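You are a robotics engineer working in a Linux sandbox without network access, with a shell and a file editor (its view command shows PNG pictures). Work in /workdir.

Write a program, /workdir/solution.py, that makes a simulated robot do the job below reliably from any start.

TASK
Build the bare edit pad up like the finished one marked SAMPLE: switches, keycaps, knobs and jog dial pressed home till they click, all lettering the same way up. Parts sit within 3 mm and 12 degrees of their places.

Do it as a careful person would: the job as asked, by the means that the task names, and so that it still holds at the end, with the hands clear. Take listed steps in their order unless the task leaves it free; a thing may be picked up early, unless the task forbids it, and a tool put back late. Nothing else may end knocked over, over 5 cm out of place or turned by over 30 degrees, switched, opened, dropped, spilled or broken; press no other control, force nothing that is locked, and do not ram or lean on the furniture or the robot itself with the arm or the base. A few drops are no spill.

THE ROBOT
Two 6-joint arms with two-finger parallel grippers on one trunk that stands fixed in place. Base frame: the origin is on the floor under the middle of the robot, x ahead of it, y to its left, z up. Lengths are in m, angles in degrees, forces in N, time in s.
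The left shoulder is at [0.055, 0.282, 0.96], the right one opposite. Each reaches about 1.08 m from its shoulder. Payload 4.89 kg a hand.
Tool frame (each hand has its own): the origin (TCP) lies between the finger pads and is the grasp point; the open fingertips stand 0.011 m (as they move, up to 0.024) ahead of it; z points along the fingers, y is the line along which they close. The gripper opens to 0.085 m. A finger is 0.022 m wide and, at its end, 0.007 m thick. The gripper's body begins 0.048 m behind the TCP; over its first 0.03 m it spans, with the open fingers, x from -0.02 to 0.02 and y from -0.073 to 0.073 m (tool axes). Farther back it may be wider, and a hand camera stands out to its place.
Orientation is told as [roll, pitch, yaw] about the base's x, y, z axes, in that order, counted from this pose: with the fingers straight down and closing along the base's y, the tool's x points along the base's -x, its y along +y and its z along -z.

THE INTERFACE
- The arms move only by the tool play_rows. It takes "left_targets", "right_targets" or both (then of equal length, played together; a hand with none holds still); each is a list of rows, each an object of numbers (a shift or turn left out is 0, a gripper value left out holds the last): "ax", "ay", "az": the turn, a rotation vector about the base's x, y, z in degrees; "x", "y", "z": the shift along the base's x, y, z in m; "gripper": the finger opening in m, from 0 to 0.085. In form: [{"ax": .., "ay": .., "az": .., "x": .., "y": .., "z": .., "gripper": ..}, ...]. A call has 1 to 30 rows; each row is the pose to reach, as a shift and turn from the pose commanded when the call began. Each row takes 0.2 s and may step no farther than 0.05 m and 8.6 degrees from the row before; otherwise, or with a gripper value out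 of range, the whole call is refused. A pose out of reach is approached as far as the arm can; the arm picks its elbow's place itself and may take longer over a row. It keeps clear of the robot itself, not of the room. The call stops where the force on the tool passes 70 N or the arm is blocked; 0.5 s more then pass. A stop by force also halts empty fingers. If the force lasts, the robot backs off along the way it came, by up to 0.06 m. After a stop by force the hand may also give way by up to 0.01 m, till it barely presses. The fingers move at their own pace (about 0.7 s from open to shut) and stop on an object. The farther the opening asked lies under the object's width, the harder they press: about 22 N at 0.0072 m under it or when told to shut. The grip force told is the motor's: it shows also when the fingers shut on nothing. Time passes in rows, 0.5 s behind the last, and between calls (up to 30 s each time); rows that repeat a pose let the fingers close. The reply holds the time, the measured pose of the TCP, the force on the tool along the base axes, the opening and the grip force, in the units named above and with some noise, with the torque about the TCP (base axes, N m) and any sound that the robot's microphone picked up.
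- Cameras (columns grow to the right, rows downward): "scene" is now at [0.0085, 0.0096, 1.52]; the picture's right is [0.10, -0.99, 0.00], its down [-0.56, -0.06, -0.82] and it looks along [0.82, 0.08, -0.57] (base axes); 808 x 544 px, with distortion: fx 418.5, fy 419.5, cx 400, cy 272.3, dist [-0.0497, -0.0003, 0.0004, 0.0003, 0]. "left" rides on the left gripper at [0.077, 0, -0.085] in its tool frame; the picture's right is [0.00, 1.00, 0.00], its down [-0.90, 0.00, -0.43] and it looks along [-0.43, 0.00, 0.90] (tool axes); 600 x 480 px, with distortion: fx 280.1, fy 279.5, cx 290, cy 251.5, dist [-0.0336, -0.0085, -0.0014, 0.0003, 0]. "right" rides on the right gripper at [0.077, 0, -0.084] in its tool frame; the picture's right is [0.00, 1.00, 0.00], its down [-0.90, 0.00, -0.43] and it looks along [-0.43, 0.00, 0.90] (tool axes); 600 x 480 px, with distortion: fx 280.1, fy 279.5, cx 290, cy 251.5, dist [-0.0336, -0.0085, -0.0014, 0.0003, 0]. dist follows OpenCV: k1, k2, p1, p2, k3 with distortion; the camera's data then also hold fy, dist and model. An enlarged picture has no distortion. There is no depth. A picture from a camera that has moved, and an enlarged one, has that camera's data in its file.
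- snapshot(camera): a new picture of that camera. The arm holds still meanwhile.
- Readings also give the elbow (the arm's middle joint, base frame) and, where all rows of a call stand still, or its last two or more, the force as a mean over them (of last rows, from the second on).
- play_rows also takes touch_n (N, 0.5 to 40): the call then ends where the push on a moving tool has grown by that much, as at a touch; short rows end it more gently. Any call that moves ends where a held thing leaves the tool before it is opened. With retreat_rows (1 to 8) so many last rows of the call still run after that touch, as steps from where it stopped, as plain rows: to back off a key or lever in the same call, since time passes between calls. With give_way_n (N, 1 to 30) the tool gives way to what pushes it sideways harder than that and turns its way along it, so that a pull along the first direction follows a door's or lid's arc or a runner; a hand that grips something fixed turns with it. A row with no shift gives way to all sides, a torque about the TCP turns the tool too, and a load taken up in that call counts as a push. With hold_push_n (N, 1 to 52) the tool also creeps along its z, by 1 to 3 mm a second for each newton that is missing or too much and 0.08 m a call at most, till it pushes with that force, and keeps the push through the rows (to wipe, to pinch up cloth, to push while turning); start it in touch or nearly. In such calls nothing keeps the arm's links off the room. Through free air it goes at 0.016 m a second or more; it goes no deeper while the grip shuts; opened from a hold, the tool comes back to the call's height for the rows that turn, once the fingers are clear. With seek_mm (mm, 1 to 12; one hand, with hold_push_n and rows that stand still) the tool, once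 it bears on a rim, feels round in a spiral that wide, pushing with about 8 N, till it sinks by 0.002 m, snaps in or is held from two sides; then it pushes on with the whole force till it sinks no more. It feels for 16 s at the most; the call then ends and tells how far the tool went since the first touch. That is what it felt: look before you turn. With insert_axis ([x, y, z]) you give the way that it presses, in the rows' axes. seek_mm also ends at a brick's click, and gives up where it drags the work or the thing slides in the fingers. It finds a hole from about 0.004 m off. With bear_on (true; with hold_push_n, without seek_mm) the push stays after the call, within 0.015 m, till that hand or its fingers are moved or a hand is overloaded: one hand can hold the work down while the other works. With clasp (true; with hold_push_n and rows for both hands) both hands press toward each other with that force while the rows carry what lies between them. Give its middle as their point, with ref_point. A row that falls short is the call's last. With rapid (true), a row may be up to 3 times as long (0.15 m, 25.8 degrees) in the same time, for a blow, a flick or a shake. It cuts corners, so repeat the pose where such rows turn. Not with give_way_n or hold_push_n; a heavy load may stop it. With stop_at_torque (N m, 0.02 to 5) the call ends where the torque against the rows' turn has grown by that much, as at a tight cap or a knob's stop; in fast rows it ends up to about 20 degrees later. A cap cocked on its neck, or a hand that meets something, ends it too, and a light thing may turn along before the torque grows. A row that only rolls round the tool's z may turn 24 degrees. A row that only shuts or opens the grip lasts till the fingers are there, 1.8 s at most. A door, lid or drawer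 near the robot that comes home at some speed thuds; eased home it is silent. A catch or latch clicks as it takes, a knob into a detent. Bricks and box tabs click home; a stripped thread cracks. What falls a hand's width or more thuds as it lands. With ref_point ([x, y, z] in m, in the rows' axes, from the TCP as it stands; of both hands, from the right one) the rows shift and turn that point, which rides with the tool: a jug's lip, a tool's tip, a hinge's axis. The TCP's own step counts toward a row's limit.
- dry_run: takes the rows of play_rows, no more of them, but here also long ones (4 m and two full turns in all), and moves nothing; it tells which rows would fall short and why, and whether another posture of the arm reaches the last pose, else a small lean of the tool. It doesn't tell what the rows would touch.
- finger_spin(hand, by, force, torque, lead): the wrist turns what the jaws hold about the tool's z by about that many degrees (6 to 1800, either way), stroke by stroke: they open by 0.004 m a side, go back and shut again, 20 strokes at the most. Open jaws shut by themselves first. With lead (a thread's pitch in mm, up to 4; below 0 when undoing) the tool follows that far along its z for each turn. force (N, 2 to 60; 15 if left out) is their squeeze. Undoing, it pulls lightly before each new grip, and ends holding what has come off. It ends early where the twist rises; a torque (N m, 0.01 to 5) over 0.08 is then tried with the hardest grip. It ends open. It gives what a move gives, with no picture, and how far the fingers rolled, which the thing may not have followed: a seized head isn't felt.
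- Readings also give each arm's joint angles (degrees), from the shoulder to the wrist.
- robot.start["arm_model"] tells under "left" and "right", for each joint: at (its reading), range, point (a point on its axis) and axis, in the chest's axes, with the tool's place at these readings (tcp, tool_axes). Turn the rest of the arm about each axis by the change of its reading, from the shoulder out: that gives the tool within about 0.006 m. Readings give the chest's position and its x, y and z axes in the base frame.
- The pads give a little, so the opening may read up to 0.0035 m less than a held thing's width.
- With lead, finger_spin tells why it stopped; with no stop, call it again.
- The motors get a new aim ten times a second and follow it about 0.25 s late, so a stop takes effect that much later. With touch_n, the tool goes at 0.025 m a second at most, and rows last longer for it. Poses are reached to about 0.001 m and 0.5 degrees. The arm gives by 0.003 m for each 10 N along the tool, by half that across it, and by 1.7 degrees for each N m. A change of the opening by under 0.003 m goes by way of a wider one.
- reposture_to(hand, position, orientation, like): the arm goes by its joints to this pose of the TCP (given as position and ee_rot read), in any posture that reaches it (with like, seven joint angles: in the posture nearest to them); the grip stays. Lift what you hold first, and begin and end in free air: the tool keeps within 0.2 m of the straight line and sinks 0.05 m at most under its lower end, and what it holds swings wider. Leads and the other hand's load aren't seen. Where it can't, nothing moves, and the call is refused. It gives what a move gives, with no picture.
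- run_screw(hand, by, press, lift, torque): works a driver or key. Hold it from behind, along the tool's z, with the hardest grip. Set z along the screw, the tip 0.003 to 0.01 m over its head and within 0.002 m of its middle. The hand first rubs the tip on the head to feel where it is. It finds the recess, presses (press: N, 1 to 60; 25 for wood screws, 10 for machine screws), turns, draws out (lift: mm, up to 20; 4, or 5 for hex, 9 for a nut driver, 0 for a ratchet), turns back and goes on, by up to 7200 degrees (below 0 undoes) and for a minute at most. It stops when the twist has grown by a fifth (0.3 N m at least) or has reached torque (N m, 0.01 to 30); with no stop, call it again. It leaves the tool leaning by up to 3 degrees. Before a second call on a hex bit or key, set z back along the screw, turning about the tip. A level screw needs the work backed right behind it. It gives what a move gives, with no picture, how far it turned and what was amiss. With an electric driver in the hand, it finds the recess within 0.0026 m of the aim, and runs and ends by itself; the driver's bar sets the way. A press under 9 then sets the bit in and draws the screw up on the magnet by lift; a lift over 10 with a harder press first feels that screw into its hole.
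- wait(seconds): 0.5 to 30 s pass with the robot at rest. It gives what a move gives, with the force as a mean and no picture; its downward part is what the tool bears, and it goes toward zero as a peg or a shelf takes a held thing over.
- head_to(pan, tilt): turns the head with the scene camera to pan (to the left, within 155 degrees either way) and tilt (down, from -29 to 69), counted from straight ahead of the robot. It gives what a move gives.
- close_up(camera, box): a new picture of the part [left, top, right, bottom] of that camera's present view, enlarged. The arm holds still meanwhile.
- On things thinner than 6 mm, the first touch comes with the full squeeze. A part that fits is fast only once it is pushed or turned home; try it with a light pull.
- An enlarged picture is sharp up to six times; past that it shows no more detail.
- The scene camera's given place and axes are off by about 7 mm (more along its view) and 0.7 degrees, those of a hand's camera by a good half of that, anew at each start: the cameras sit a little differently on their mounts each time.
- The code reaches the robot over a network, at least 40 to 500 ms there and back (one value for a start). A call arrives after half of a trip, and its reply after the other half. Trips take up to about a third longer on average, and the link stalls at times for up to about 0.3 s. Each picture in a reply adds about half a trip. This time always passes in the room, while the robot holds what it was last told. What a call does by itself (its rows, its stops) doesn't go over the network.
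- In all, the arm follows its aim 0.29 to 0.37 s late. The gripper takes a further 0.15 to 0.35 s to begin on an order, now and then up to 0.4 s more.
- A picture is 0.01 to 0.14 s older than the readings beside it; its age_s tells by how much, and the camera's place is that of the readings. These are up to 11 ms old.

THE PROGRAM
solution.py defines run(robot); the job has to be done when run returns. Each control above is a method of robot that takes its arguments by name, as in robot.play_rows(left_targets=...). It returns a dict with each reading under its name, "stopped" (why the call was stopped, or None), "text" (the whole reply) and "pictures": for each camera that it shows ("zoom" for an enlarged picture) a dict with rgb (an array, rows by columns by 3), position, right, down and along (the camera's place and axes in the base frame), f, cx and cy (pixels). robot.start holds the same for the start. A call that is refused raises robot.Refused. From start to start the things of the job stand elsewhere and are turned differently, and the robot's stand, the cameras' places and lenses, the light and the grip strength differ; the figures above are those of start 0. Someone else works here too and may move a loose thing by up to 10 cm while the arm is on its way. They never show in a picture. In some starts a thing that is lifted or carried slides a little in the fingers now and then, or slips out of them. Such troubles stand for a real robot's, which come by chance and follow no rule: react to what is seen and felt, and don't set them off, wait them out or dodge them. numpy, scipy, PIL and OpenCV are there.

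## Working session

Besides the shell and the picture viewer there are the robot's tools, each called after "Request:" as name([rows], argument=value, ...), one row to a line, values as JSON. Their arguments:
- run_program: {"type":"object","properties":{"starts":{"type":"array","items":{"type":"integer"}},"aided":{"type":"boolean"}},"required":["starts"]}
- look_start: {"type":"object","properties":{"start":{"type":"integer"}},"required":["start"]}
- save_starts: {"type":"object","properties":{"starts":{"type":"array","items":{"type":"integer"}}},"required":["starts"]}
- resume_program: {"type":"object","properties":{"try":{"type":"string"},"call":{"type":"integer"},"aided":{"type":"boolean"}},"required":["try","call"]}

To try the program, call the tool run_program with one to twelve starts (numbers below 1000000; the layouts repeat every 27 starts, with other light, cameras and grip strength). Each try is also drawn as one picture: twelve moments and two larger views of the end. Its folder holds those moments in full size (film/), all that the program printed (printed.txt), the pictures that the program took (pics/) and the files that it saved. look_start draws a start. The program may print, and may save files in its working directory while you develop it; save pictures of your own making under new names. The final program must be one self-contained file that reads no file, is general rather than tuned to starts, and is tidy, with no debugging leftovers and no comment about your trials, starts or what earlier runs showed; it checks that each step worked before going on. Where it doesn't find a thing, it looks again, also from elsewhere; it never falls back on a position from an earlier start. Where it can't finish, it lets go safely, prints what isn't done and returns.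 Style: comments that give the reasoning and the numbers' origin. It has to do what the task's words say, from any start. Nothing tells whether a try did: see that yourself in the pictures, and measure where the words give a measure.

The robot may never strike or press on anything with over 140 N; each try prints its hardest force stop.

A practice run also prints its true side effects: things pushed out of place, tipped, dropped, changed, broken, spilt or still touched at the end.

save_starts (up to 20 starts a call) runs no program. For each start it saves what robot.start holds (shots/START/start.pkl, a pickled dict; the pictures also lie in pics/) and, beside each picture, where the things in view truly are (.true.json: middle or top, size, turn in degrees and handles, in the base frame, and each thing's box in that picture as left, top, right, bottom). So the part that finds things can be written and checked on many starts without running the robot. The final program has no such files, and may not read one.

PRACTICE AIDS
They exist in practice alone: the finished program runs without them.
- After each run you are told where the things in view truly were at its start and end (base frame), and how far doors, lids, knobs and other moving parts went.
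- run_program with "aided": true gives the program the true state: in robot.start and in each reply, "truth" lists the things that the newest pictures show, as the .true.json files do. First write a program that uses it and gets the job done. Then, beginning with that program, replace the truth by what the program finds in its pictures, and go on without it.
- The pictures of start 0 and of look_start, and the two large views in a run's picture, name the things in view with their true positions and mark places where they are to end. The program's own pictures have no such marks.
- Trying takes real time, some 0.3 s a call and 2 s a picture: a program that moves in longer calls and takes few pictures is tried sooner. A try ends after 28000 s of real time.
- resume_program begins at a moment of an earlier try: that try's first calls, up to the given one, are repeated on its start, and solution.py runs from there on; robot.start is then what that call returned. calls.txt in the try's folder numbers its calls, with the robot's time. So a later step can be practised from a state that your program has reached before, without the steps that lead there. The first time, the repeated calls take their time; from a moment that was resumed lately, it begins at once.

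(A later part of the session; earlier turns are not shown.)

```bash
cd /workdir && ls && ls src dev && wc -l src/*.py && cat src/a_geometry.py src/b_shapes.py src/bb_kit.py
```

```text
dev
pics
runs
shots
solution.py
src
start0
dev:
ba.py
base.py
build.sh
cal.pkl
cal0.pkl
debug.py
ev.sh
exp.py
exp_drag.py
kin.py
load.py
mkset.py
mock.py
mont.py
odd.sh
reach.py
set.pkl
src_015
src_016
src_019
sub.py
t.py
tcal.py
tcls.py
tcls2.py
tcol.py
tdesk.py
tdim.py
tg.py
tid.py
tpad.py
tpad2.py
tpad3.py
trank.py
tri.py
tsam.py
tsam2.py
tstand.py
xa.py
xb.py

src:
a_geometry.py
b_shapes.py
bb_kit.py
c_view.py
d_fit.py
e_pad.py
f_sample.py
g_parts.py
h_desk.py
i_arm.py
j_plan.py
k_job.py
l_build.py
    96 src/a_geometry.py
   105 src/b_shapes.py
    92 src/bb_kit.py
   128 src/c_view.py
   124 src/d_fit.py
   104 src/e_pad.py
   107 src/f_sample.py
   128 src/g_parts.py
   129 src/h_desk.py
   225 src/i_arm.py
   276 src/j_plan.py
   297 src/k_job.py
   297 src/l_build.py
  2108 total
import itertools
from contextlib import suppress
from dataclasses import dataclass, replace
from functools import cached_property, lru_cache

import cv2
import numpy as np
from scipy import ndimage
from scipy.optimize import least_squares
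from scipy.spatial import ConvexHull
from scipy.spatial.transform import Rotation

# ----------------------------------------------------------------------------
# Geometry. Lengths are in m, angles in degrees, poses are 4 x 4 matrices.
# ----------------------------------------------------------------------------

MM = 0.001
X, Y, UP = np.eye(3)
DOWNWARD = np.diag([-1.0, 1.0, -1.0])  # the tool's axes at roll, pitch, yaw 0


def turn(rotation_vector):
    return Rotation.from_rotvec(rotation_vector, degrees=True).as_matrix()


def turn_of(axes):
    return Rotation.from_matrix(axes).as_rotvec(degrees=True)


def norm(vectors):
    return np.linalg.norm(vectors, axis=-1)


def unit(vectors):
    return vectors / np.maximum(norm(vectors), 1e-12)[..., None]


def wrap(angle):
    return (angle + 180) % 360 - 180


def angle_between(a, b):
    return np.degrees(np.arccos(np.clip(unit(a) @ unit(b), -1, 1)))


def heading(vector):
    return np.degrees(np.arctan2(vector[1], vector[0]))


def pose_of(place=(0, 0, 0), axes=np.eye(3)):
    pose = np.eye(4)
    pose[:3, :3], pose[:3, 3] = axes, place
    return pose


def shifted(pose, by):
    return pose_of(pose[:3, 3] + by, pose[:3, :3])


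def inverse(pose):
    return np.linalg.inv(pose)


def tilt_of(pose):
    return angle_between(pose[:3, 2], UP)


def spun(pose, angle):
    return pose @ pose_of(axes=turn(UP * angle))


def apply(pose, points):
    return np.asarray(points) @ pose[:3, :3].T + pose[:3, 3]


def crossing(eyes, points):
    """The point nearest to the lines from each eye through its point."""
    across = [np.eye(3) - np.outer(ray, ray) for ray in unit(np.subtract(points, eyes))]
    return np.linalg.lstsq(sum(across), sum(map(np.dot, across, points)), rcond=None)[0]


def ramp(values, zero, one):
    return np.clip((values - zero) / (one - zero), 0, 1)


def lattice(*axes):
    return np.array(list(itertools.product(*axes)), float)


def grid(reach, step, first=X, second=Y):
    """Offsets on a square grid in the plane of two directions, out to a radius."""
    ticks = np.arange(-round(reach / step), round(reach / step) + 1) * step
    offsets = (ticks[:, None, None] * first + ticks[:, None] * second).reshape(-1, 3)
    return offsets[norm(offsets) <= reach + step / 2]


# ----------------------------------------------------------------------------
# Shapes
# ----------------------------------------------------------------------------

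@dataclass
class Shape:
    """Convex bodies, given by points on their edges and faces."""
    edges: np.ndarray    # rows: point, direction, and the normal if it is on a round wall
    faces: np.ndarray    # rows: point, normal scaled by the area, colour number
    hulls: list          # each body's corners
    planes: list         # each body's bounding planes

    def __add__(self, other):
        return Shape(np.vstack([self.edges, other.edges]), np.vstack([self.faces, other.faces]),
                     self.hulls + other.hulls, self.planes + other.planes)

    def at(self, place):
        return Shape(self.edges + np.pad(place, (0, 6)), self.faces + np.pad(place, (0, 4)),
                     [hull + place for hull in self.hulls],
                     [p - np.outer(p[:, :3] @ place, [0, 0, 0, 1]) for p in self.planes])

    @cached_property
    def corners(self):
        return np.vstack(self.hulls)

    @cached_property
    def middle(self):
        return (self.corners.min(0) + self.corners.max(0)) / 2

    def in_sight(self, points, eye):
        """Whether the ray from each point to the eye misses all bodies. They are
        shrunk a little, so that a body's own near surface hides nothing."""
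        clear = np.ones(len(points), bool)
        for planes in self.planes:
            outside = points @ planes[:, :3].T + planes[:, 3] + 0.1 * MM
            rate = (eye - points) @ planes[:, :3].T + 1e-12
            meets = -outside / rate
            enters = np.where(rate < 0, meets, 0).max(1).clip(0)
            clear &= enters >= np.where(rate > 0, meets, 1).min(1)
        return clear

    def edges_seen(self, eye):
        points, directions, normals = np.hsplit(self.edges, 3)
        # A round wall makes an edge only where the view grazes it.
        seen = np.abs((normals * unit((eye - points) * [1, 1, 0])).sum(1)) < np.sin(np.pi / ROUND)
        seen[seen] = self.in_sight(points[seen], eye)
        return points[seen], directions[seen]

    def resting(self, axes):
        """The pose with these axes that has the middle over the origin and the
        lowest corner level with it."""
        place = -axes @ self.middle
        place[2] = -(self.corners @ axes[2]).min()
        return pose_of(place, axes)


# Hues as log(red / green) and log(green / blue), less those of the desk's wood:
# that takes out the camera's colour cast and most of the shading.
HUES = {"red": (0.9, -0.3), "orange": (0.35, 0.75), "yellow": (-0.08, 0.85),
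        "green": (-1.0, 0.2), "blue": (-0.7, -1.02), "purple": (0.23, -1.1)}
NEUTRAL = (-0.2, -0.42)
COLOURS = [*HUES, "white", "black", "grey"]
ROUND = 24  # sides of a round body


def body(colour, rings, sides=4, soft=(), longer=0.0, pitch=2.0, blunt=1.0):
    """An upright square or round body from rings of (half width, height), in mm.
    One ring alone is a printed patch. `soft` rings make no visible edge; nor do
    the last `blunt` mm before a corner. `longer` adds to the half width in x."""
    angles = (np.arange(sides) + 0.5) * 2 * np.pi / sides
    outward = np.column_stack([np.cos(angles), np.sin(angles), np.zeros(sides)])
    if sides == 4:
        outward = np.sign(outward)
    loops = np.array([outward * [half + longer, half, 0] + UP * z for half, z in rings])
    edges = []

    def add_edge(a, b, spare, normal=(0, 0, 0)):
        length = norm(b - a) - 2 * spare
        count = max(1, round(length / pitch))
        for along in spare + (np.arange(count) + 0.5) / count * length:
            edges.append(np.r_[(a + unit(b - a) * along) * MM, unit(b - a), normal])

    for loop in np.delete(loops, soft, axis=0):
        for a, b, out in zip(loop, np.roll(loop, 1, axis=0), outward):
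            if sides < ROUND:
                add_edge(a, b, blunt)
            else:
                edges.append(np.r_[a * MM, np.cross(UP, out), 0, 0, 0])
    for lower, upper in zip(loops, loops[1:]):
        for a, b, out in zip(lower, upper, outward):
            if b[2] - a[2] > pitch and blunt <= pitch / 2:
                add_edge(a, b, 0, out * (sides == ROUND))

    panels = []  # four-cornered; the ends are covered by a band round their middle
    bands = [loops[0] * [0.5, 0.5, 1], *loops, loops[-1] * [0.5, 0.5, 1]]
    for lower, upper in zip(bands, bands[1:]):
        a, b = (lower + upper) / 2, np.roll(lower + upper, 1, axis=0) / 2
        panels += [np.column_stack([(a + share * (b - a)) * MM, np.cross(upper - lower, b - a),
                                    np.full(sides, COLOURS.index(colour))])
                   for share in (0.2, 0.5, 0.8)]
    hulls = [loops.reshape(-1, 3) * MM] if len(rings) > 1 else []
    return Shape(np.reshape(edges, (-1, 9)), np.vstack(panels), hulls,
                 [np.unique(ConvexHull(hull).equations.round(7), axis=0) for hull in hulls])


# ----------------------------------------------------------------------------
# The kit. Its sizes were measured in calibrated close-ups. A part's origin is
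# the middle of its foot. The pad's is the middle of its top, with x along the
# lettering and y up it.
# ----------------------------------------------------------------------------

@dataclass(eq=False)
class Kind:
    name: str
    shape: Shape
    looks: list          # the share of each colour in its picture, for each way it may lie
    width: float         # between the fingers
    flank: tuple         # half length, foot and top (mm) of the side that a finger holds
    grip_step: int       # it can be gripped every so many degrees round its axis
    symmetry: int        # it is the same after this turn
    tipped: tuple        # the tilts at which it can lie, from its outline
    settling: float      # let go at this tilt, about half its tipping angle, it ends upright
    easy_lean: float     # a lean of the hand that still holds it well for pressing
    home: float          # its foot's height over the pad's top when it is home
    stroke: float        # from there up to where it is clear of its socket or shaft
    lettering: np.ndarray = None


SWITCH = Kind("switch",
              body("black", [(5.8, 0), (6.8, 1.2), (6.8, 5.35)], soft=[0])
              + body("white", [(7.8, 5.35), (7.8, 9.9), (6.0, 11.6)])
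              + body("red", [(3.5, 11.6)])
              + body("red", [(1.6, 11.6), (1.6, 14.8)], soft=[0, 1], blunt=2),
              [{"white": 0.55, "red": 0.15}, {"white": 0.25, "black": 0.5}],
              15.6 * MM, (7.8, 5.35, 9.9), 90, 90, (90, 77, 141), 22, 8, -5.2 * MM, 5.2 * MM)
KNOB = Kind("knob", body("black", [(9.45, 0), (9.45, 15.65), (8.5, 16.5)], ROUND)
            + body("black", [(3.05, 0)], ROUND),
            [{"black": 0.9}], 18.9 * MM, (4, 0, 15.6),
            15, 15, (90, 180), 24, 15, 1.6 * MM, 10 * MM)
DIAL = Kind("jog dial", body("grey", [(21.95, 0), (21.95, 14.4), (21.0, 15.3)], ROUND)
            + body("black", [(4.05, 0)], ROUND),
            [{"grey": 0.9}], 43.9 * MM, (5, 0, 14.4),
            15, 15, (90, 180), 35, 15, 1.6 * MM, 10 * MM)


def keycap(colour, lettering=None):
    return Kind(colour + " keycap", body(colour, [(8.8, 0), (8.8, 5.4), (7.57, 11.3)], soft=[1]),
                [{colour: 0.8}], 17.8 * MM, (8.8, 0, 5.4),
                90, 360, (92, 105, 180), 32, 10, 6.6 * MM, 3 * MM, lettering)


def shaft(radius, nut):
    return (body("grey", [(nut, 0), (nut, 1.7)], 6, soft=[0], blunt=0.5)
            + body("grey", [(radius, 0), (radius, 11.6)], ROUND, soft=[0, 1], blunt=2))


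PAD_HEIGHT = 24.4 * MM
CASE = body("black", [(49.6, -24.4), (49.6, -0.3)], soft=[0], longer=44.9, pitch=4, blunt=8)
SOCKET = body("black", [(7.5, 0)], pitch=3)
SOCKETS = np.array([[-74 + 23 * i, y, 0] for y in (20, -20) for i in range(4)]) * MM
SHAFTS = np.array([[36, 29, 0], [74, 29, 0], [55, -17, 0]]) * MM
# The sample's stand and sign, in the sample's frame. The stand has the desk's
# colour, so that pictures alone would take it for free desk.
STAND = body("grey", [(72, -45), (72, 4)], longer=31).at(Y * 12 * MM)


@dataclass(eq=False)
class Seat:
    kind: Kind
    place: np.ndarray     # on the pad's top
    bare: Shape = None    # what shows there while the part is missing
    under: object = None  # the seat that has to be filled first
    done: bool = False

    @property
    def foot(self):
        return self.place + UP * self.kind.home

    @property
    def middle(self):
        return self.foot + self.kind.shape.middle


def seats_for(keycaps, done=False):
    """The pad's seats in the order of the task: switches, keycaps, knobs, dial."""
    switches = [Seat(SWITCH, place, SOCKET, done=done) for place in SOCKETS]
    return (switches
            + [Seat(kind, s.place, under=s, done=done) for kind, s in zip(keycaps, switches)]
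            + [Seat(KNOB, place, shaft(3, 6.45), done=done) for place in SHAFTS[:2]]
            + [Seat(DIAL, SHAFTS[2], shaft(4, 7.4), done=done)])


def pad_shape(seats):
    return sum([s.kind.shape.at(s.foot) if s.done else s.bare.at(s.place)
                for s in seats if s.done or s.bare], CASE)
```

```bash
cd /workdir && cat src/c_view.py src/d_fit.py src/e_pad.py src/f_sample.py
```

```text
# ----------------------------------------------------------------------------
# Pictures
# ----------------------------------------------------------------------------

class View:
    """A picture with its camera. `mount_error` leads from the camera's given pose
    to its true one, `wood` is the desk's shade as this camera sees it, and
    `screens` are the corners of bodies that block the view."""

    def __init__(self, picture, mount_error=np.eye(4), wood=None, screens=()):
        self.wood = wood
        self.rgb = np.ascontiguousarray(picture["rgb"], np.uint8)
        axes = np.column_stack([picture[k] for k in ("right", "down", "along")])
        self.given = pose_of(picture["position"], Rotation.from_matrix(axes).as_matrix())
        self.pose = self.given @ mount_error
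        self.focal = np.array([picture["f"], picture.get("fy", picture["f"])], float)
        self.centre = np.array([picture["cx"], picture["cy"]], float)
        self.dist = np.array(picture.get("dist", np.zeros(5)), float)
        self.size = np.array(self.rgb.shape[1::-1])
        self.logs = log_picture(self.rgb, 1.0)
        self.unhidden = np.ones(self.rgb.shape[:2], np.uint8)
        for corners in screens:
            self.hide(corners)

    def outline(self, corners):
        return cv2.convexHull(np.int32(self.project(corners).clip(-9999, 9999).round()))

    def hide(self, corners):
        if len(corners):
            cv2.fillConvexPoly(self.unhidden, self.outline(corners), 0)
            cv2.polylines(self.unhidden, [self.outline(corners)], True, 0, 7)

    @property
    def eye(self):
        return self.pose[:3, 3]

    def scale_at(self, point):
        """Pixels per m at a point."""
        return self.focal[0] / ((point - self.eye) @ self.pose[:3, 2])

    def project(self, points):
        local = (points - self.eye) @ self.pose[:3, :3]
        flat = local[..., :2] / np.maximum(local[..., 2:], 1e-4)
        if self.dist.any():
            # The polynomial folds back outside the picture, hence the limit.
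            k1, k2, p1, p2, k3 = self.dist
            flat = np.clip(flat, -4, 4)
            r2 = np.minimum((flat ** 2).sum(-1, keepdims=True), 2.5)
            tangential = np.array([p2, p1])
            flat = flat * (1 + r2 * (k1 + r2 * (k2 + r2 * k3))
                           + 2 * (flat @ tangential)[..., None]) + r2 * tangential
        return self.centre + self.focal * flat

    def on_level(self, pixels, height):
        """Where the rays through pixels meet the level plane at a height."""
        flat = (np.reshape(pixels, (-1, 2)) - self.centre) / self.focal
        if self.dist.any():
            flat = cv2.undistortPoints(flat[:, None], np.eye(3), self.dist)[:, 0]
        rays = np.column_stack([flat, np.ones(len(flat))]) @ self.pose[:3, :3].T
        return self.eye + rays * (height - self.eye[2]) / np.minimum(rays[:, 2:], -1e-3)

    def shows(self, pixels):
        inside = np.clip(pixels, 3, self.size - 4)
        columns, rows = inside.astype(int).T
        return np.all(inside == pixels, axis=-1) & (self.unhidden[rows, columns] > 0)

    def sample(self, image, points):
        """An image of this view's size, read at a two-dimensional array of points."""
        pixels = self.project(points).astype(np.float32)
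        return cv2.remap(image, pixels, None, cv2.INTER_LINEAR)

    @cached_property
    def shades(self):
        """Each pixel's two log colour ratios and its log brightness."""
        logs = np.log(cv2.GaussianBlur(self.rgb.astype(np.float32), (0, 0), 0.8) + 8)
        return np.dstack([logs[..., :2] - logs[..., 1:], logs.mean(-1)])

    @cached_property
    def bare_desk(self):
        """Which pixels show the desk. Dark ones don't count: they may be the floor,
        or a glossy wall that mirrors the wood."""
        redness, warmth, light = tones(self.shades - self.wood)
        bare = (abs(redness) < 0.075) & (abs(warmth - 0.04) < 0.21) & (light > -0.75)
        return np.float32(bare * self.unhidden)

    def covered_desk(self):
        """Which pixels can't show wood, however it is lit. Overexposed ones don't tell."""
        redness, warmth, _ = tones(self.shades - self.wood)
        foreign = (abs(redness) > 0.17) | (abs(warmth - 0.1) > 0.35)
        return np.float32(foreign * (self.rgb.max(-1) < 250) * self.unhidden)

    def shadow(self):
        """How the light at each pixel differs from the usual, judged by the wood near
        it or, where there is none, by all the wood in the picture."""
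        shades = np.float32(self.shades - self.wood)[::8, ::8]
        redness, warmth, _ = tones(shades)
        wooden = (abs(redness) < 0.075) & (abs(warmth - 0.13) < 0.25)
        wooden = np.float32(wooden * self.unhidden[::8, ::8])[..., None]
        overall = (shades * wooden).mean((0, 1)) / (wooden.mean() + 0.03)
        near = ((ndimage.gaussian_filter(shades * wooden, (5, 5, 0)) + 0.02 * overall)
                / (ndimage.gaussian_filter(wooden, (5, 5, 0)) + 0.02))
        return cv2.resize(near, tuple(self.size))

    @cached_property
    def masks(self):
        """For each colour, how well each pixel fits it (0 to 1). Gloss and shade
        shift the brightness, so white, grey and black overlap. Black goes on to 2,
        so that a black part stands out from the dark pad."""
        shades = self.shades - self.wood - self.shadow() * [0.5, 0.5, 0.85]
        redness, warmth, light = tones(shades)
        nearest = np.argmin([norm(shades[..., :2] - hue)
                             for hue in (*HUES.values(), NEUTRAL, (0, 0))], axis=0)
        plain = (nearest >= len(HUES)) * ramp(redness, 0.14, 0.08)
        neutral = plain * ramp(warmth, -0.14, -0.24)
        masks = {name: nearest == number for number, name in enumerate(HUES)}
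        masks["white"] = neutral * ramp(light, -0.45, -0.15)
        masks["grey"] = neutral * ramp(light, -0.85, -0.45)
        masks["black"] = np.maximum(neutral * np.interp(light, [-1.9, -0.85, -0.25], [2, 1, 0]),
                                    plain * ramp(light, -0.65, -1.05))
        return {name: np.float32(mask * self.unhidden) for name, mask in masks.items()}


def tones(shades):
    """Redness, warmth and lightness. The desk and all greys lie on one line of hues;
    redness is the distance from that line."""
    return shades[..., 0] - 0.45 * shades[..., 1], shades[..., 1], shades[..., 2]


# ----------------------------------------------------------------------------
# Fitting a shape's edges to pictures
# ----------------------------------------------------------------------------

FAINT = 0.02  # change of log brightness per pixel that wood grain and noise stay under


def log_picture(rgb, blur):
    """The offset keeps the grain of dark areas from looking like edges."""
    return cv2.GaussianBlur(np.log(rgb.astype(np.float32) + 25), (0, 0), blur)


def edge_pixels(view, shape, pose):
    """The shape's visible edge points, their pixels and the edges' normals there."""
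    points, directions = shape.edges_seen(apply(inverse(pose), view.eye))
    pixels = view.project(apply(pose, points))
    along = unit(view.project(apply(pose, points + 0.1 * MM * directions)) - pixels)
    return points, pixels, along[:, ::-1] * [-1, 1]


def edge_scores(view, shape, poses, offsets, slack):
    """How well the picture bears out each pose at each offset. An edge counts if
    one of its direction lies within `slack` of it."""
    shrink = min(1.0, 1.5 / (slack * view.scale_at(poses[0][:3, 3])))
    small = cv2.resize(view.rgb, None, fx=shrink, fy=shrink, interpolation=cv2.INTER_AREA)
    dv, du = np.gradient(log_picture(small, 0.7), axis=(0, 1))
    bins = 12
    across = np.array([norm(du * np.cos(a) + dv * np.sin(a))
                       for a in np.arange(bins) * np.pi / bins])
    across = (across - np.roll(across, bins // 2, axis=0)).clip(0)
    evidence = ndimage.maximum_filter(across / (across + 2 * FAINT), (1, 3, 3))
    # What is hidden or outside the picture speaks neither for nor against a pose.
    evidence = ndimage.gaussian_filter(evidence, (0, 0.8, 0.8)) - 0.3
    evidence *= cv2.resize(view.unhidden, small.shape[1::-1])
    evidence = np.pad(evidence, ((0, 0), (1, 1), (1, 1)))

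    scores = []
    for pose in poses:
        points, _, normals = edge_pixels(view, shape, pose)
        thin = slice(None, None, len(points) // 250 + 1)
        slot = np.round(np.arctan2(*normals[thin].T[::-1]) * bins / np.pi).astype(int) % bins
        pixels = (view.project(apply(pose, points[thin]) + offsets[:, None]) + 0.5) * shrink + 1
        pixels = pixels.clip(0, np.array(evidence.shape[:0:-1]) - 1).astype(int)
        scores.append(evidence[slot, pixels[..., 1], pixels[..., 0]].mean(1))
    return np.array(scores)


def search(views, shape, poses, reach, step):
    """Slides each pose to where it fits best within `reach`; gives (score, pose)."""
    offsets = grid(reach, step)
    scores = np.mean([edge_scores(view, shape, poses, offsets, step) for view in views], 0)
    return [(row.max(), shifted(pose, offsets[row.argmax()])) for row, pose in zip(scores, poses)]


def best_of(scored):
    return max(scored, key=lambda pair: pair[0])


def nearest_edges(view, shape, pose, reach):
    """For each visible edge point: the point, its normal in the picture, the way
    (pixels) along it to the likeliest edge, and how clear that edge is (0 to 1)."""
    points, pixels, normals = edge_pixels(view, shape, pose)
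    reach = max(reach * view.scale_at(pose[:3, 3]), 1.2)
    seen = view.shows(pixels)
    points, pixels, normals = points[seen], pixels[seen], normals[seen]
    if not len(points):
        return points, normals, np.zeros(0), np.zeros(0)
    steps = np.arange(-round(4 * reach) - 2, round(4 * reach) + 3) * 0.5
    lines = (pixels[:, None] + steps[:, None] * normals[:, None]).astype(np.float32)
    slope = norm(np.gradient(cv2.remap(view.logs, lines, None, cv2.INTER_CUBIC,
                                       borderMode=cv2.BORDER_REPLICATE), 0.5, axis=1))
    before, here, after = slope[:, :-2], slope[:, 1:-1], slope[:, 2:]
    clarity = here ** 2 / (here ** 2 + FAINT ** 2) * (here > before) * (here >= after)
    liking = clarity * here ** 0.3 * np.exp(-0.5 * (steps[1:-1] / reach) ** 2)
    peak = np.arange(len(points)), liking.argmax(1)
    bend = np.minimum(before[peak] - 2 * here[peak] + after[peak], -1e-9)
    ways = steps[1:-1][peak[1]] + np.clip(0.25 * (before[peak] - after[peak]) / bend, -0.3, 0.3)
    return points, normals, ways, clarity[peak]


def agreement(view, shape, pose, slack=0.3 * MM):
    """The share of the shape's visible edges that the picture shows in place."""
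    _, _, ways, clarity = nearest_edges(view, shape, pose, slack)
    slack = max(slack * view.scale_at(pose[:3, 3]), 1.0)
    return (clarity * np.exp(-0.5 * (ways / slack) ** 2)).sum() / max(len(ways), 30)


def colour_agreement(view, shape, pose):
    """The share of the shape's picture that has the right colour."""
    eye = apply(inverse(pose), view.eye)
    faces = shape.faces[shape.in_sight(shape.faces[:, :3], eye)]
    areas = abs(faces[:, 3:6] @ unit(eye))
    points = apply(pose, faces[None, :, :3])
    return sum(view.sample(view.masks[COLOURS[int(colour)]], points)[0].clip(0, 1)
               @ (areas * (faces[:, 6] == colour))
               for colour in np.unique(faces[:, 6])) / areas.sum()


def refine(views, shape, pose, slides=(X, Y), turns=(UP,), reach=1.0 * MM):
    """Draws a nearly right pose onto the pictures' edges, moving it only along
    `slides` and about `turns`. The reach narrows as the fit closes in."""
    radius = norm(shape.edges[:, :3]).max()

    def moved(x):  # all unknowns in mm, a turn as the way of the shape's rim
        spin = np.degrees(x[len(slides):] * MM / radius) @ np.reshape(turns, (-1, 3))
        return pose_of(pose[:3, 3] + x[:len(slides)] @ np.array(slides) * MM,
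                       turn(spin) @ pose[:3, :3])

    nudges = np.eye(len(slides) + len(turns)) * 0.1
    for near in np.geomspace(reach, 0.25 * MM, 6):
        stiffness, pull = np.eye(len(nudges)) * 0.02, np.zeros(len(nudges))
        for view in views:
            points, normals, ways, clarity = nearest_edges(view, shape, pose, near)
            per_mm = view.scale_at(pose[:3, 3]) * MM
            pixels = view.project(apply(pose, points))
            rates = np.array([((view.project(apply(moved(x), points)) - pixels) * normals).sum(1)
                              for x in nudges]) / (0.1 * per_mm)
            weights = clarity / (1 + (ways / max(near / MM * per_mm, 1.0)) ** 2)
            stiffness += (rates * weights) @ rates.T
            pull += (rates * weights) @ ways / per_mm
        pose = moved(np.linalg.solve(stiffness, pull))
    return pose


# ----------------------------------------------------------------------------
# Finding the bare pad, and calibrating a camera on its sockets
# ----------------------------------------------------------------------------

BARE = pad_shape(seats_for([]))
HALF_TURN = pose_of(2 * SOCKETS.mean(0), turn(UP * 180))  # leaves the sockets' pattern as it is


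def dark_squares(view):
    """Middles and sides of the dark patches that would be squares if they lay
    level, as they would measure 1 m below the camera."""
    grey = cv2.GaussianBlur(cv2.cvtColor(view.rgb, cv2.COLOR_RGB2GRAY), (0, 0), 0.7)
    found = []
    for level in np.geomspace(8, 200, 26):
        outlines, _ = cv2.findContours((grey < level).astype(np.uint8), cv2.RETR_LIST,
                                       cv2.CHAIN_APPROX_NONE)
        for outline in outlines:
            if not 80 < -cv2.contourArea(outline, oriented=True) < 20000:
                continue
            flat = view.on_level(outline, view.eye[2] - 1)[:, :2].astype(np.float32) / MM
            sides = cv2.minAreaRect(flat)[1]
            moments = cv2.moments(flat)
            if min(sides) > 0.82 * max(sides) and moments["m00"] > 0.86 * np.prod(sides):
                middle = np.array([moments["m10"], moments["m01"]]) / moments["m00"]
                found.append(np.r_[middle, np.sqrt(moments["m00"])] * MM)
    # A square shows at many grey levels: keep the median of its outlines.
    found, squares = np.reshape(found, (-1, 3)), []
    while len(found):
        same = norm(found[:, :2] - found[0, :2]) < 0.3 * found[0, 2]
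        squares.append(np.median(found[same], axis=0))
        found = found[~same]
    return np.reshape(squares, (-1, 3))


def find_sockets(view):
    """The bare pad's pose from the pattern of its sockets, and the pixel of each
    socket that shows (by its number); or None. The pattern's apparent size gives
    the height. It looks alike after a half turn, which the caller has to settle."""
    squares = dark_squares(view)
    if len(squares) < 6:
        return None
    spots = squares[:, :2] @ [1, 1j]
    pattern = SOCKETS[:, :2] @ [1, 1j]
    best = None
    for (a, b), ends in itertools.product(itertools.permutations(range(len(spots)), 2),
                                          ((0, 3), (1, 2))):
        factor = (spots[b] - spots[a]) / (pattern[ends[1]] - pattern[ends[0]])
        if not 12 * MM < squares[a, 2] / abs(factor) < 17 * MM:
            continue
        expected = spots[a] + factor * (pattern - pattern[ends[0]])
        misses = np.abs(expected[:, None] - spots) / abs(factor)
        cost = np.minimum(misses.min(1), 2 * MM).sum()
        seen = misses.min(1) < 2 * MM
        if seen.sum() >= 7 and (best is None or cost < best[0]):
            best = cost, np.flatnonzero(seen), spots[misses.argmin(1)[seen]]
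    if best is None:
        return None
    _, numbers, spots = best
    factor, origin = np.polyfit(pattern[numbers], spots, 1)
    below = view.eye[2] - 1
    place = view.eye + ([origin.real, origin.imag, below] - view.eye) / abs(factor)
    pixels = view.project(np.column_stack([spots.real, spots.imag, np.full(len(spots), below)]))
    return pose_of(place, turn(UP * np.angle(factor, deg=True))), dict(zip(numbers, pixels))


def half_turned(pad, sockets):
    """The other reading of the same pattern of sockets."""
    return pad @ HALF_TURN, {len(SOCKETS) - 1 - n: pixel for n, pixel in sockets.items()}


def solve_mount(sightings, pad, pad_spread):
    """The camera's mount error and the pad's pose that explain the sockets in
    several views at once, and the miss left (m). `pad_spread` tells how well
    the pad's x, y, z (mm) and turn are known already."""
    def unpack(x):
        return (pose_of(x[:3] * MM, turn(x[3:6])),
                pad @ pose_of(x[6:9] * MM, turn(UP * x[9])))

    def misses(x):
        mount_error, pose = unpack(x)
        rows = []
        for view, sockets in sightings:
            view.pose = view.given @ mount_error
            expected = view.project(apply(pose, SOCKETS[list(sockets)]))
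            rows.append((expected - list(sockets.values())) / view.scale_at(pose[:3, 3]))
        return np.concatenate(rows).ravel() / MM

    # A faint pull toward the given mount, scaled by its stated error.
    spread = np.r_[4, 4, 4, 0.4, 0.4, 0.4, pad_spread]
    x = least_squares(lambda x: np.r_[misses(x), 0.05 * x / spread], np.zeros(10),
                      loss="soft_l1", f_scale=0.15).x
    # Glare may spoil a socket or two; a whole view that doesn't fit still shows.
    return (*unpack(x), np.percentile(np.abs(misses(x)), 92) * MM)


def wood_shade(view, pad):
    """The desk's shade: the median of a band round the pad, which is mostly bare."""
    band = grid(0.15, 5 * MM)
    band = band[(np.abs(band[:, :2]) > CASE.corners.max(0)[:2] + 10 * MM).any(1)]
    pixels = view.project(apply(pad, band - UP * PAD_HEIGHT))
    columns, rows = pixels[view.shows(pixels)].astype(int).T
    return np.median(view.shades[rows, columns], axis=0)


# ----------------------------------------------------------------------------
# Reading the sample
# ----------------------------------------------------------------------------

BLANK = keycap("grey")
FINISHED = pad_shape(seats_for([BLANK] * len(SOCKETS), done=True))


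def coloured_blobs(view):
    """Pixel, size and hue number of each compact patch of a strong colour."""
    blobs = []
    for number, hue in enumerate(HUES):
        mask = cv2.morphologyEx(np.uint8(view.masks[hue]), cv2.MORPH_OPEN, np.ones((3, 3)))
        for outline in cv2.findContours(mask, cv2.RETR_EXTERNAL, cv2.CHAIN_APPROX_NONE)[0]:
            moments = cv2.moments(cv2.convexHull(outline))
            sides = cv2.minAreaRect(outline)[1]
            if moments["m00"] > 150 and min(sides) > 0.5 * max(sides):
                blobs.append([moments["m10"] / moments["m00"], moments["m01"] / moments["m00"],
                              np.sqrt(moments["m00"]), number])
    return np.reshape(blobs, (-1, 4))


def sample_poses(view):
    """The poses of a finished pad that would put its keycaps on the picture's best
    two-by-four pattern of coloured patches. Such a flat pattern leaves a half
    turn and the sense of the tilt open."""
    blobs = coloured_blobs(view)
    pixels, sizes, patterns = blobs[:, :2], blobs[:, 2], []
    for a, b in itertools.permutations(range(len(blobs)), 2):
        along = pixels[b] - pixels[a]
        if not 0.8 < norm(along) / sizes[a] < 1.7:
            continue
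        for offset in pixels - pixels[a]:
            down = offset - round(offset @ along / (along @ along)) * along
            steps = np.column_stack([along, down])
            if not 0.8 < np.linalg.det(steps) / (along @ along) < 2.4:
                continue
            exact = np.linalg.solve(steps, (pixels - pixels[a]).T).T
            misses = norm(exact - exact.round())
            for first in range(3):
                column, row = (exact.round() + [first, 0]).astype(int).T
                fits = (misses < 0.25) & np.isin(column, range(4)) & np.isin(row, range(2))
                hues = len(set(blobs[fits, 3]))
                if hues >= 4 and len(set(row[fits])) == 2:  # glare may bleach a keycap or two
                    patterns.append((hues - abs(unit(along) @ unit(down)),
                                     (column + 4 * row)[fits], pixels[fits]))
    if not patterns:
        return []
    _, numbers, pixels = best_of(patterns)
    _, turns, places, _ = cv2.solvePnPGeneric(
        SOCKETS[numbers], (pixels - view.centre) / view.focal, np.eye(3), view.dist,
        flags=cv2.SOLVEPNP_IPPE)
    to_top = pose_of(-UP * BLANK.home - BLANK.shape.middle)
    poses = [view.pose @ pose_of(place.ravel(), turn(np.degrees(spin.ravel()))) @ to_top
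             for spin, place in zip(turns, places) if np.isfinite(spin).all()]
    return poses + [pose @ HALF_TURN for pose in poses]


def fit_sample(view):
    """The sample's pose, or None if the picture doesn't show it clearly."""
    fits = [(0, None)]
    for pose in sample_poses(view):
        for reach in (4 * MM, 2 * MM):
            pose = refine([view], FINISHED, pose, (X, Y, UP), (X, Y, UP), reach)
        fits.append((agreement(view, FINISHED, pose), pose))
    score, pose = best_of(fits)
    if score < 0.6:
        return None
    # Only the knobs settle the half turn, so both their possible places have to show.
    knobs = apply(pose, np.vstack([SHAFTS, apply(HALF_TURN, SHAFTS)]))
    return pose if view.shows(view.project(knobs)).all() else None


def cap_top(view, image, pose, half_width, half_height):
    """A keycap's top (half sizes in mm) as seen from straight above."""
    across, up = np.meshgrid(np.arange(-half_width, half_width, 0.15) * MM,
                             np.arange(half_height, -half_height, -0.15) * MM)
    top = np.dstack([across, up, np.full_like(up, 2 * BLANK.shape.middle[2])])
    return view.sample(image, apply(pose, top))


def read_keycaps(view, sample):
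    """Colour and lettering of the sample's keycaps, in the order of the sockets."""
    keycaps, shades = [], np.float32(view.shades - view.wood)
    for place in SOCKETS:
        pose = sample @ pose_of(place + UP * BLANK.home)
        *hue, light = np.median(cap_top(view, shades, pose, 6.5, 6.5), axis=(0, 1))
        # A white keycap's lightness is about 0.5, a black one's -0.9.
        hues = {**HUES, "white" if light > -0.2 else "black": NEUTRAL}
        colour = min(hues, key=lambda name: norm(np.subtract(hue, hues[name])))
        keycaps.append(keycap(colour, cap_top(view, view.logs, pose, 6.6, 3.5)))
    return keycaps


def lettering_match(view, kind, pose):
    """How well a keycap's top correlates with the sample's, which was seen less sharply."""
    top = cv2.GaussianBlur(cap_top(view, view.logs, pose, 7.8, 4.7), (0, 0), 2)
    return cv2.matchTemplate(top, kind.lettering, cv2.TM_CCOEFF_NORMED).max()


def lettering_up(views, kind, pose):
    """Of a keycap's four quarter turns, the one whose lettering reads most like
    the sample's; gives (correlation, pose)."""
    return best_of((np.mean([lettering_match(view, kind, turned) for view in views]), turned)
                   for turned in (spun(pose, angle) for angle in range(0, 360, 90)))
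```

```bash
cd /workdir && cat src/g_parts.py src/h_desk.py
```

```text
# ----------------------------------------------------------------------------
# Recognising loose parts
# ----------------------------------------------------------------------------

# Qualities of a fit. A thing that merely has a part's colour and width, such as a
# plug or a memory stick, shares three of its sides at most and stays under the second.
# A part that is there stays over the third, even in glare.
SURE_FIT, FAIR_FIT, POOR_FIT = 0.72, 0.64, 0.46
UPRIGHT = 10  # a part tilted less than this stands on its foot


def ring_mean(layer, inner, outer):
    """The mean of a map in a ring round each cell; radii in cells."""
    ticks = np.arange(-int(outer), int(outer) + 1)
    distance = np.hypot(ticks, ticks[:, None])
    ring = np.float32((distance >= inner) & (distance <= outer))
    return cv2.filter2D(np.float32(layer), -1, ring / ring.sum())


def likeness(layer_of, kind, cell):
    """How far each cell of the colour maps has all of a part's colours within its
    size, against an even ground (1 for a good match). Its first look is the likeliest."""
    radius = kind.width / 2 / cell
    scores = []
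    for look, likelihood in zip(kind.looks, (1, 0.7)):
        matches = []
        for colour, share in look.items():
            layer = layer_of(colour) / share
            ground, square = (ring_mean(layer ** n, 1.8 * radius, 2.4 * radius) for n in (1, 2))
            excess = ring_mean(layer, 0, radius) - ground - np.sqrt(abs(square - ground ** 2)) / 2
            matches.append(0.8 * excess.clip(0, 1) + 0.2 * excess.clip(0, 1.5))
        scores.append(likelihood * np.prod(matches, axis=0) ** (1 / len(look)))
    return np.max(scores, axis=0)


def locate(views, kind, guess, heights):
    """The place near `guess`, at one of the heights, that has the part's colours
    in all views; gives (likeness, place)."""
    ticks = np.arange(-72, 73, 1.5) * MM
    offsets = lattice(ticks, ticks, [0]).reshape(len(ticks), len(ticks), 3)
    found = []
    for height in heights:
        points = offsets + [guess[0], guess[1], height]
        scores = np.mean([likeness(lambda colour: view.sample(view.masks[colour], points),
                                   kind, 1.5 * MM) for view in views], axis=0)
        scores *= ramp(norm(offsets), 50 * MM, 10 * MM)
        found.append((scores.max(), points.reshape(-1, 3)[scores.argmax()]))
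    return best_of(found)


def spill(view, kind, pose):
    """How much of the part's colours goes on past its outline, beyond what the
    ground has of them all round."""
    outside = np.ones_like(view.unhidden)
    for hull in kind.shape.hulls:
        cv2.fillConvexPoly(outside, view.outline(apply(pose, hull)), 0)
    distance = cv2.distanceTransform(outside, cv2.DIST_L2, 3) / view.scale_at(pose[:3, 3])
    band = (distance > 0.7 * MM) & (distance < 2.2 * MM)
    values = np.max([view.masks[colour][band] for look in kind.looks for colour in look], axis=0)
    values = values.clip(0, 1)
    return max(values.mean() - np.median(values), 0) if band.any() else 1


def fit_quality(views, kind, pose):
    """Mostly the share of edges in place. Each view may shift the part by the few
    tenths of a mm by which the views disagree."""
    shape = kind.shape
    edges, colour, spilt = np.mean(
        [(agreement(view, shape, refine([view], shape, pose, turns=(), reach=0.4 * MM)),
          colour_agreement(view, shape, pose), spill(view, kind, pose)) for view in views], axis=0)
    return edges - 0.6 * max(0.6 - colour, 0) - 0.6 * spilt


def poses_lying(views, kind, tilt, ground):
    """The few best poses of a part that lies with this tilt over a point of the ground."""
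    poses = [shifted(kind.shape.resting(turn(UP * yaw) @ turn(Y * tilt)), ground)
             for yaw in np.arange(0, kind.grip_step if tilt % 180 == 0 else 360, 7.5)]
    scores, poses = map(np.array, zip(*search(views, kind.shape, poses, 7 * MM, 0.7 * MM)))
    peaks = np.flatnonzero(scores == ndimage.maximum_filter(scores, 7, mode="wrap"))
    return [refine(views, kind.shape, poses[n]) for n in peaks[np.argsort(-scores[peaks])[:4]]]


def poses_leaning(views, kind, middle):
    """The best poses at any tilt and height. Each view places the part by itself;
    where their rays cross is where it lies."""
    shape, step = kind.shape, 15 if kind.grip_step == 90 else 10
    poses = [pose_of(middle, turn(UP * yaw) @ turn(Y * tilt) @ turn(UP * spin))
             @ pose_of(-shape.middle)
             for tilt in np.arange(step / 2, 180, step) for spin in range(0, kind.grip_step, 18)
             for yaw in np.arange(0, 360, step / np.sin(np.radians(tilt)))]
    placings = zip(*(search([view], shape, poses, 0.55 * kind.width, kind.width / 18)
                     for view in views))
    for placing in sorted(placings, key=lambda pairs: -sum(score for score, _ in pairs))[:16]:
        points = [apply(pose, shape.middle) for _, pose in placing]
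        pose = shifted(placing[0][1], crossing([view.eye for view in views], points) - points[0])
        for reach in (1.5 * MM, 0.7 * MM):
            pose = refine(views, shape, pose, (X, Y, UP), (X, Y, UP), reach)
        yield pose


def judged(views, kind, pose, doubt=0.0):
    """(quality, kind, pose), with a keycap turned as its lettering says. Only an
    upright one shows lettering, which tells more than its outline does."""
    quality = fit_quality(views, kind, pose) - doubt
    if kind.lettering is not None and tilt_of(pose) < UPRIGHT:
        correlation, pose = lettering_up(views, kind, pose)
        quality += np.interp(correlation, [0.4, 0.8], [-0.3, 0.1])
    return quality, kind, pose


def identify(views, wanted, kinds, middle, ground, has_room):
    """Which part lies at a place, and how; gives (quality, kind, pose). All kinds of a
    like colour compete, in every way they can rest on the ground. Only if none fits
    well is the wanted one tried on top of something, or leaning on it."""
    fits = [(0, None, None)]
    for kind in kinds:
        score, place = locate(views, kind, middle, [ground + kind.shape.middle[2]])
        if kind is wanted or (score > 0.3 and norm((place - middle)[:2]) < 10 * MM):
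            fits += [judged(views, kind, pose) for tilt in (0, *kind.tipped)
                     for pose in poses_lying(views, kind, tilt, np.r_[place[:2], ground])
                     if has_room(kind, pose)]
    if best_of(fits)[0] < SURE_FIT + 0.04:
        # More unknowns always gain a little, hence the doubt.
        fits += [judged(views, wanted, pose, doubt=0.05)
                 for pose in poses_leaning(views, wanted, middle) if has_room(wanted, pose)]
    return best_of(fits)


# ----------------------------------------------------------------------------
# The map of the desk
# ----------------------------------------------------------------------------

def top_of(shape, pose, cells, number=0):
    """How far one of a shape's bodies reaches over each point; 0 where it isn't over it."""
    planes = shape.planes[number]
    normals = planes[:, :3] @ pose[:3, :3].T
    outside = (cells - pose[:3, 3]) @ normals.T + planes[:, 3]
    rate = normals[:, 2] + 1e-9
    meets = -outside / rate
    top = meets[..., rate > 0].min(-1)
    return top.clip(0) * (top > meets[..., rate < 0].max(-1))


class Desk:
    """For each cell of the desk round the pad, the colours lately seen there and a
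    limit to how high anything there can stand. The cameras give no depth, but a ray
    that ends on bare desk has passed through free air."""
    CELL = 3 * MM
    LEVELS = np.array([0, 4, 8, 12, 17, 23, 30, 40, 52, 66, 82, 100, 125, 150]) * MM
    PART_MIDDLE = 8 * MM

    def __init__(self, pad, sample):
        self.sample_corners = apply(sample, (STAND + FINISHED).corners)
        xs, ys = np.arange(-0.3, 0.3, self.CELL), np.arange(-0.63, 0.63, self.CELL)
        self.cells = lattice(pad[0, 3] + xs, pad[1, 3] + ys, [0]).reshape(len(xs), len(ys), 3)
        self.set_height(pad)
        self.limits = np.full(self.cells.shape[:2], self.LEVELS[-1], np.float32)
        self.inland = np.zeros_like(self.limits)  # the distance behind the desk's front edge
        self.looks = np.zeros_like(self.limits)
        self.layers = {colour: np.zeros_like(self.limits) for colour in COLOURS}

    def set_height(self, pad):
        self.height = self.cells[..., 2] = pad[2, 3] - PAD_HEIGHT

    def add(self, view, pad):
        bare = cv2.erode(view.bare_desk, np.ones((2, 2)))
        # What covers the desk where nothing known is in the line of sight is new.
        covered = cv2.fillConvexPoly(view.covered_desk(), view.outline(self.sample_corners), 0)
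        new = view.sample(covered, self.cells) > 0.99
        for level in self.LEVELS[1:]:
            way = (view.eye - self.cells) * level / (view.eye[2] - self.height)
            index = np.float32((self.cells + way - self.cells[0, 0]) / self.CELL)
            new &= cv2.remap(self.limits, index[..., 1], index[..., 0], cv2.INTER_NEAREST) < level
        new = ndimage.binary_dilation(ndimage.binary_erosion(new), iterations=3)
        self.limits[new] = self.limits[new].clip(PAD_HEIGHT)
        for level in self.LEVELS[:-1]:
            open_cells = np.nonzero(self.limits > level)
            pixels = view.project(self.cells[open_cells] + UP * (level + 2 * MM))
            free = ndimage.map_coordinates(bare, pixels.T[::-1], order=1) > 0.99
            self.limits[tuple(index[free] for index in open_cells)] = level

        ground = top_of(CASE, pad, self.cells)[..., None]
        pixels = np.float32(view.project(self.cells + UP * (ground + self.PART_MIDDLE)))
        seen = cv2.remap(view.unhidden, pixels, None, cv2.INTER_NEAREST)
        self.looks += seen
        weight = seen / self.looks.clip(1, 2.5)
        for colour, layer in self.layers.items():
            mask = cv2.blur(view.masks[colour], (3, 3))
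            layer += weight * (cv2.remap(mask, pixels, None, cv2.INTER_LINEAR) - layer)

    def find_edge(self):
        """The front of the largest stretch of bare desk. From the head the desk's
        front face looks like some 27 mm more of its top."""
        labels, _ = ndimage.label(ndimage.binary_opening(self.limits == 0, iterations=2))
        bare = np.uint8(labels == np.bincount(labels[labels > 0], minlength=1).argmax())
        cv2.fillConvexPoly(bare, cv2.convexHull(cv2.findNonZero(bare)), 1)
        self.inland = np.where(bare.any(0), bare.cumsum(0) * self.CELL - 27 * MM, 0)

    def likely_places(self, kind, pad):
        """(score, place) of the patches that have the part's colours and size; a
        patch with bare desk round it counts for more."""
        radius = kind.width / 2 / self.CELL
        taken = (self.limits > 0) & (self.inland > -15 * MM)
        scores = likeness(lambda colour: self.layers[colour] * taken, kind, self.CELL)
        crowded = ramp(ring_mean(self.limits > 5 * MM, radius + 4, radius + 7), 0, 0.4)
        scores *= np.where(top_of(CASE, pad, self.cells) > 0, 0.6, 1 - 0.6 * crowded)
        peaks = (scores == ndimage.maximum_filter(scores, int(2 * radius) | 1)) & (scores > 0.08)
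        return list(zip(scores[peaks], self.cells[peaks] + UP * self.PART_MIDDLE))

    def free_spots(self, kind, near):
        """Level poses, turned every way, on bare desk with room for a part and the fingers."""
        bare = (self.limits == 0) & (self.inland > 20 * MM)
        room = ndimage.distance_transform_edt(bare) * self.CELL
        places = self.cells[::8, ::8][room[::8, ::8] > kind.width / 2 + 20 * MM]
        return np.array([pose_of(place, turn(UP * yaw)) for yaw in range(0, 360, 30)
                         for place in places[np.argsort(norm(places - near))[:80]]])


class Relief:
    """The desk's limits on a finer grid, with bodies of known shape in their true
    form. `known` and `left_out` are lists of (shape, pose)."""
    FINER = 3
    CELL = Desk.CELL / FINER

    def __init__(self, desk, known, left_out=()):
        self.desk = desk
        self.origin = desk.cells[0, 0] - (X + Y) * self.CELL * (self.FINER // 2)
        self.heights = np.kron(desk.limits * (desk.inland >= 0),
                               np.ones((self.FINER, self.FINER), np.float32))
        # The limits are loose round a body, where no camera sees its foot.
        for shape, pose in (*known, *left_out):
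            outline = cv2.convexHull(self.index(apply(pose, shape.corners))[:, ::-1].copy())
            cv2.fillConvexPoly(self.heights, outline, 0)
            cv2.polylines(self.heights, [outline], True, 0, round(12 * MM / self.CELL))
        for shape, pose in known:
            for number, hull in enumerate(shape.hulls):
                corners = self.index(apply(pose, hull))
                window = tuple(map(slice, corners.min(0), corners.max(0) + 1))
                rows, columns = np.mgrid[window] * self.CELL
                cells = self.origin + rows[..., None] * X + columns[..., None] * Y
                self.heights[window] = self.heights[window].clip(top_of(shape, pose, cells, number))
        self.widened = {by: cv2.dilate(self.heights, np.ones((2 * by + 1, 2 * by + 1)))
                        for by in (0, 2, 10)}

    def index(self, points):
        index = np.rint((points - self.origin)[..., :2] / self.CELL).astype(np.int32)
        return index.clip(0, np.int32(self.heights.shape) - 1)

    def inland(self, point):
        return self.desk.inland[tuple(self.index(point) // self.FINER)]

    def depths(self, points, widening=0):
        """How deep points lie in the relief, widened by so many mm."""
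        index = self.index(points)
        return self.origin[2] + self.widened[widening][index[..., 0], index[..., 1]] - points[..., 2]
```

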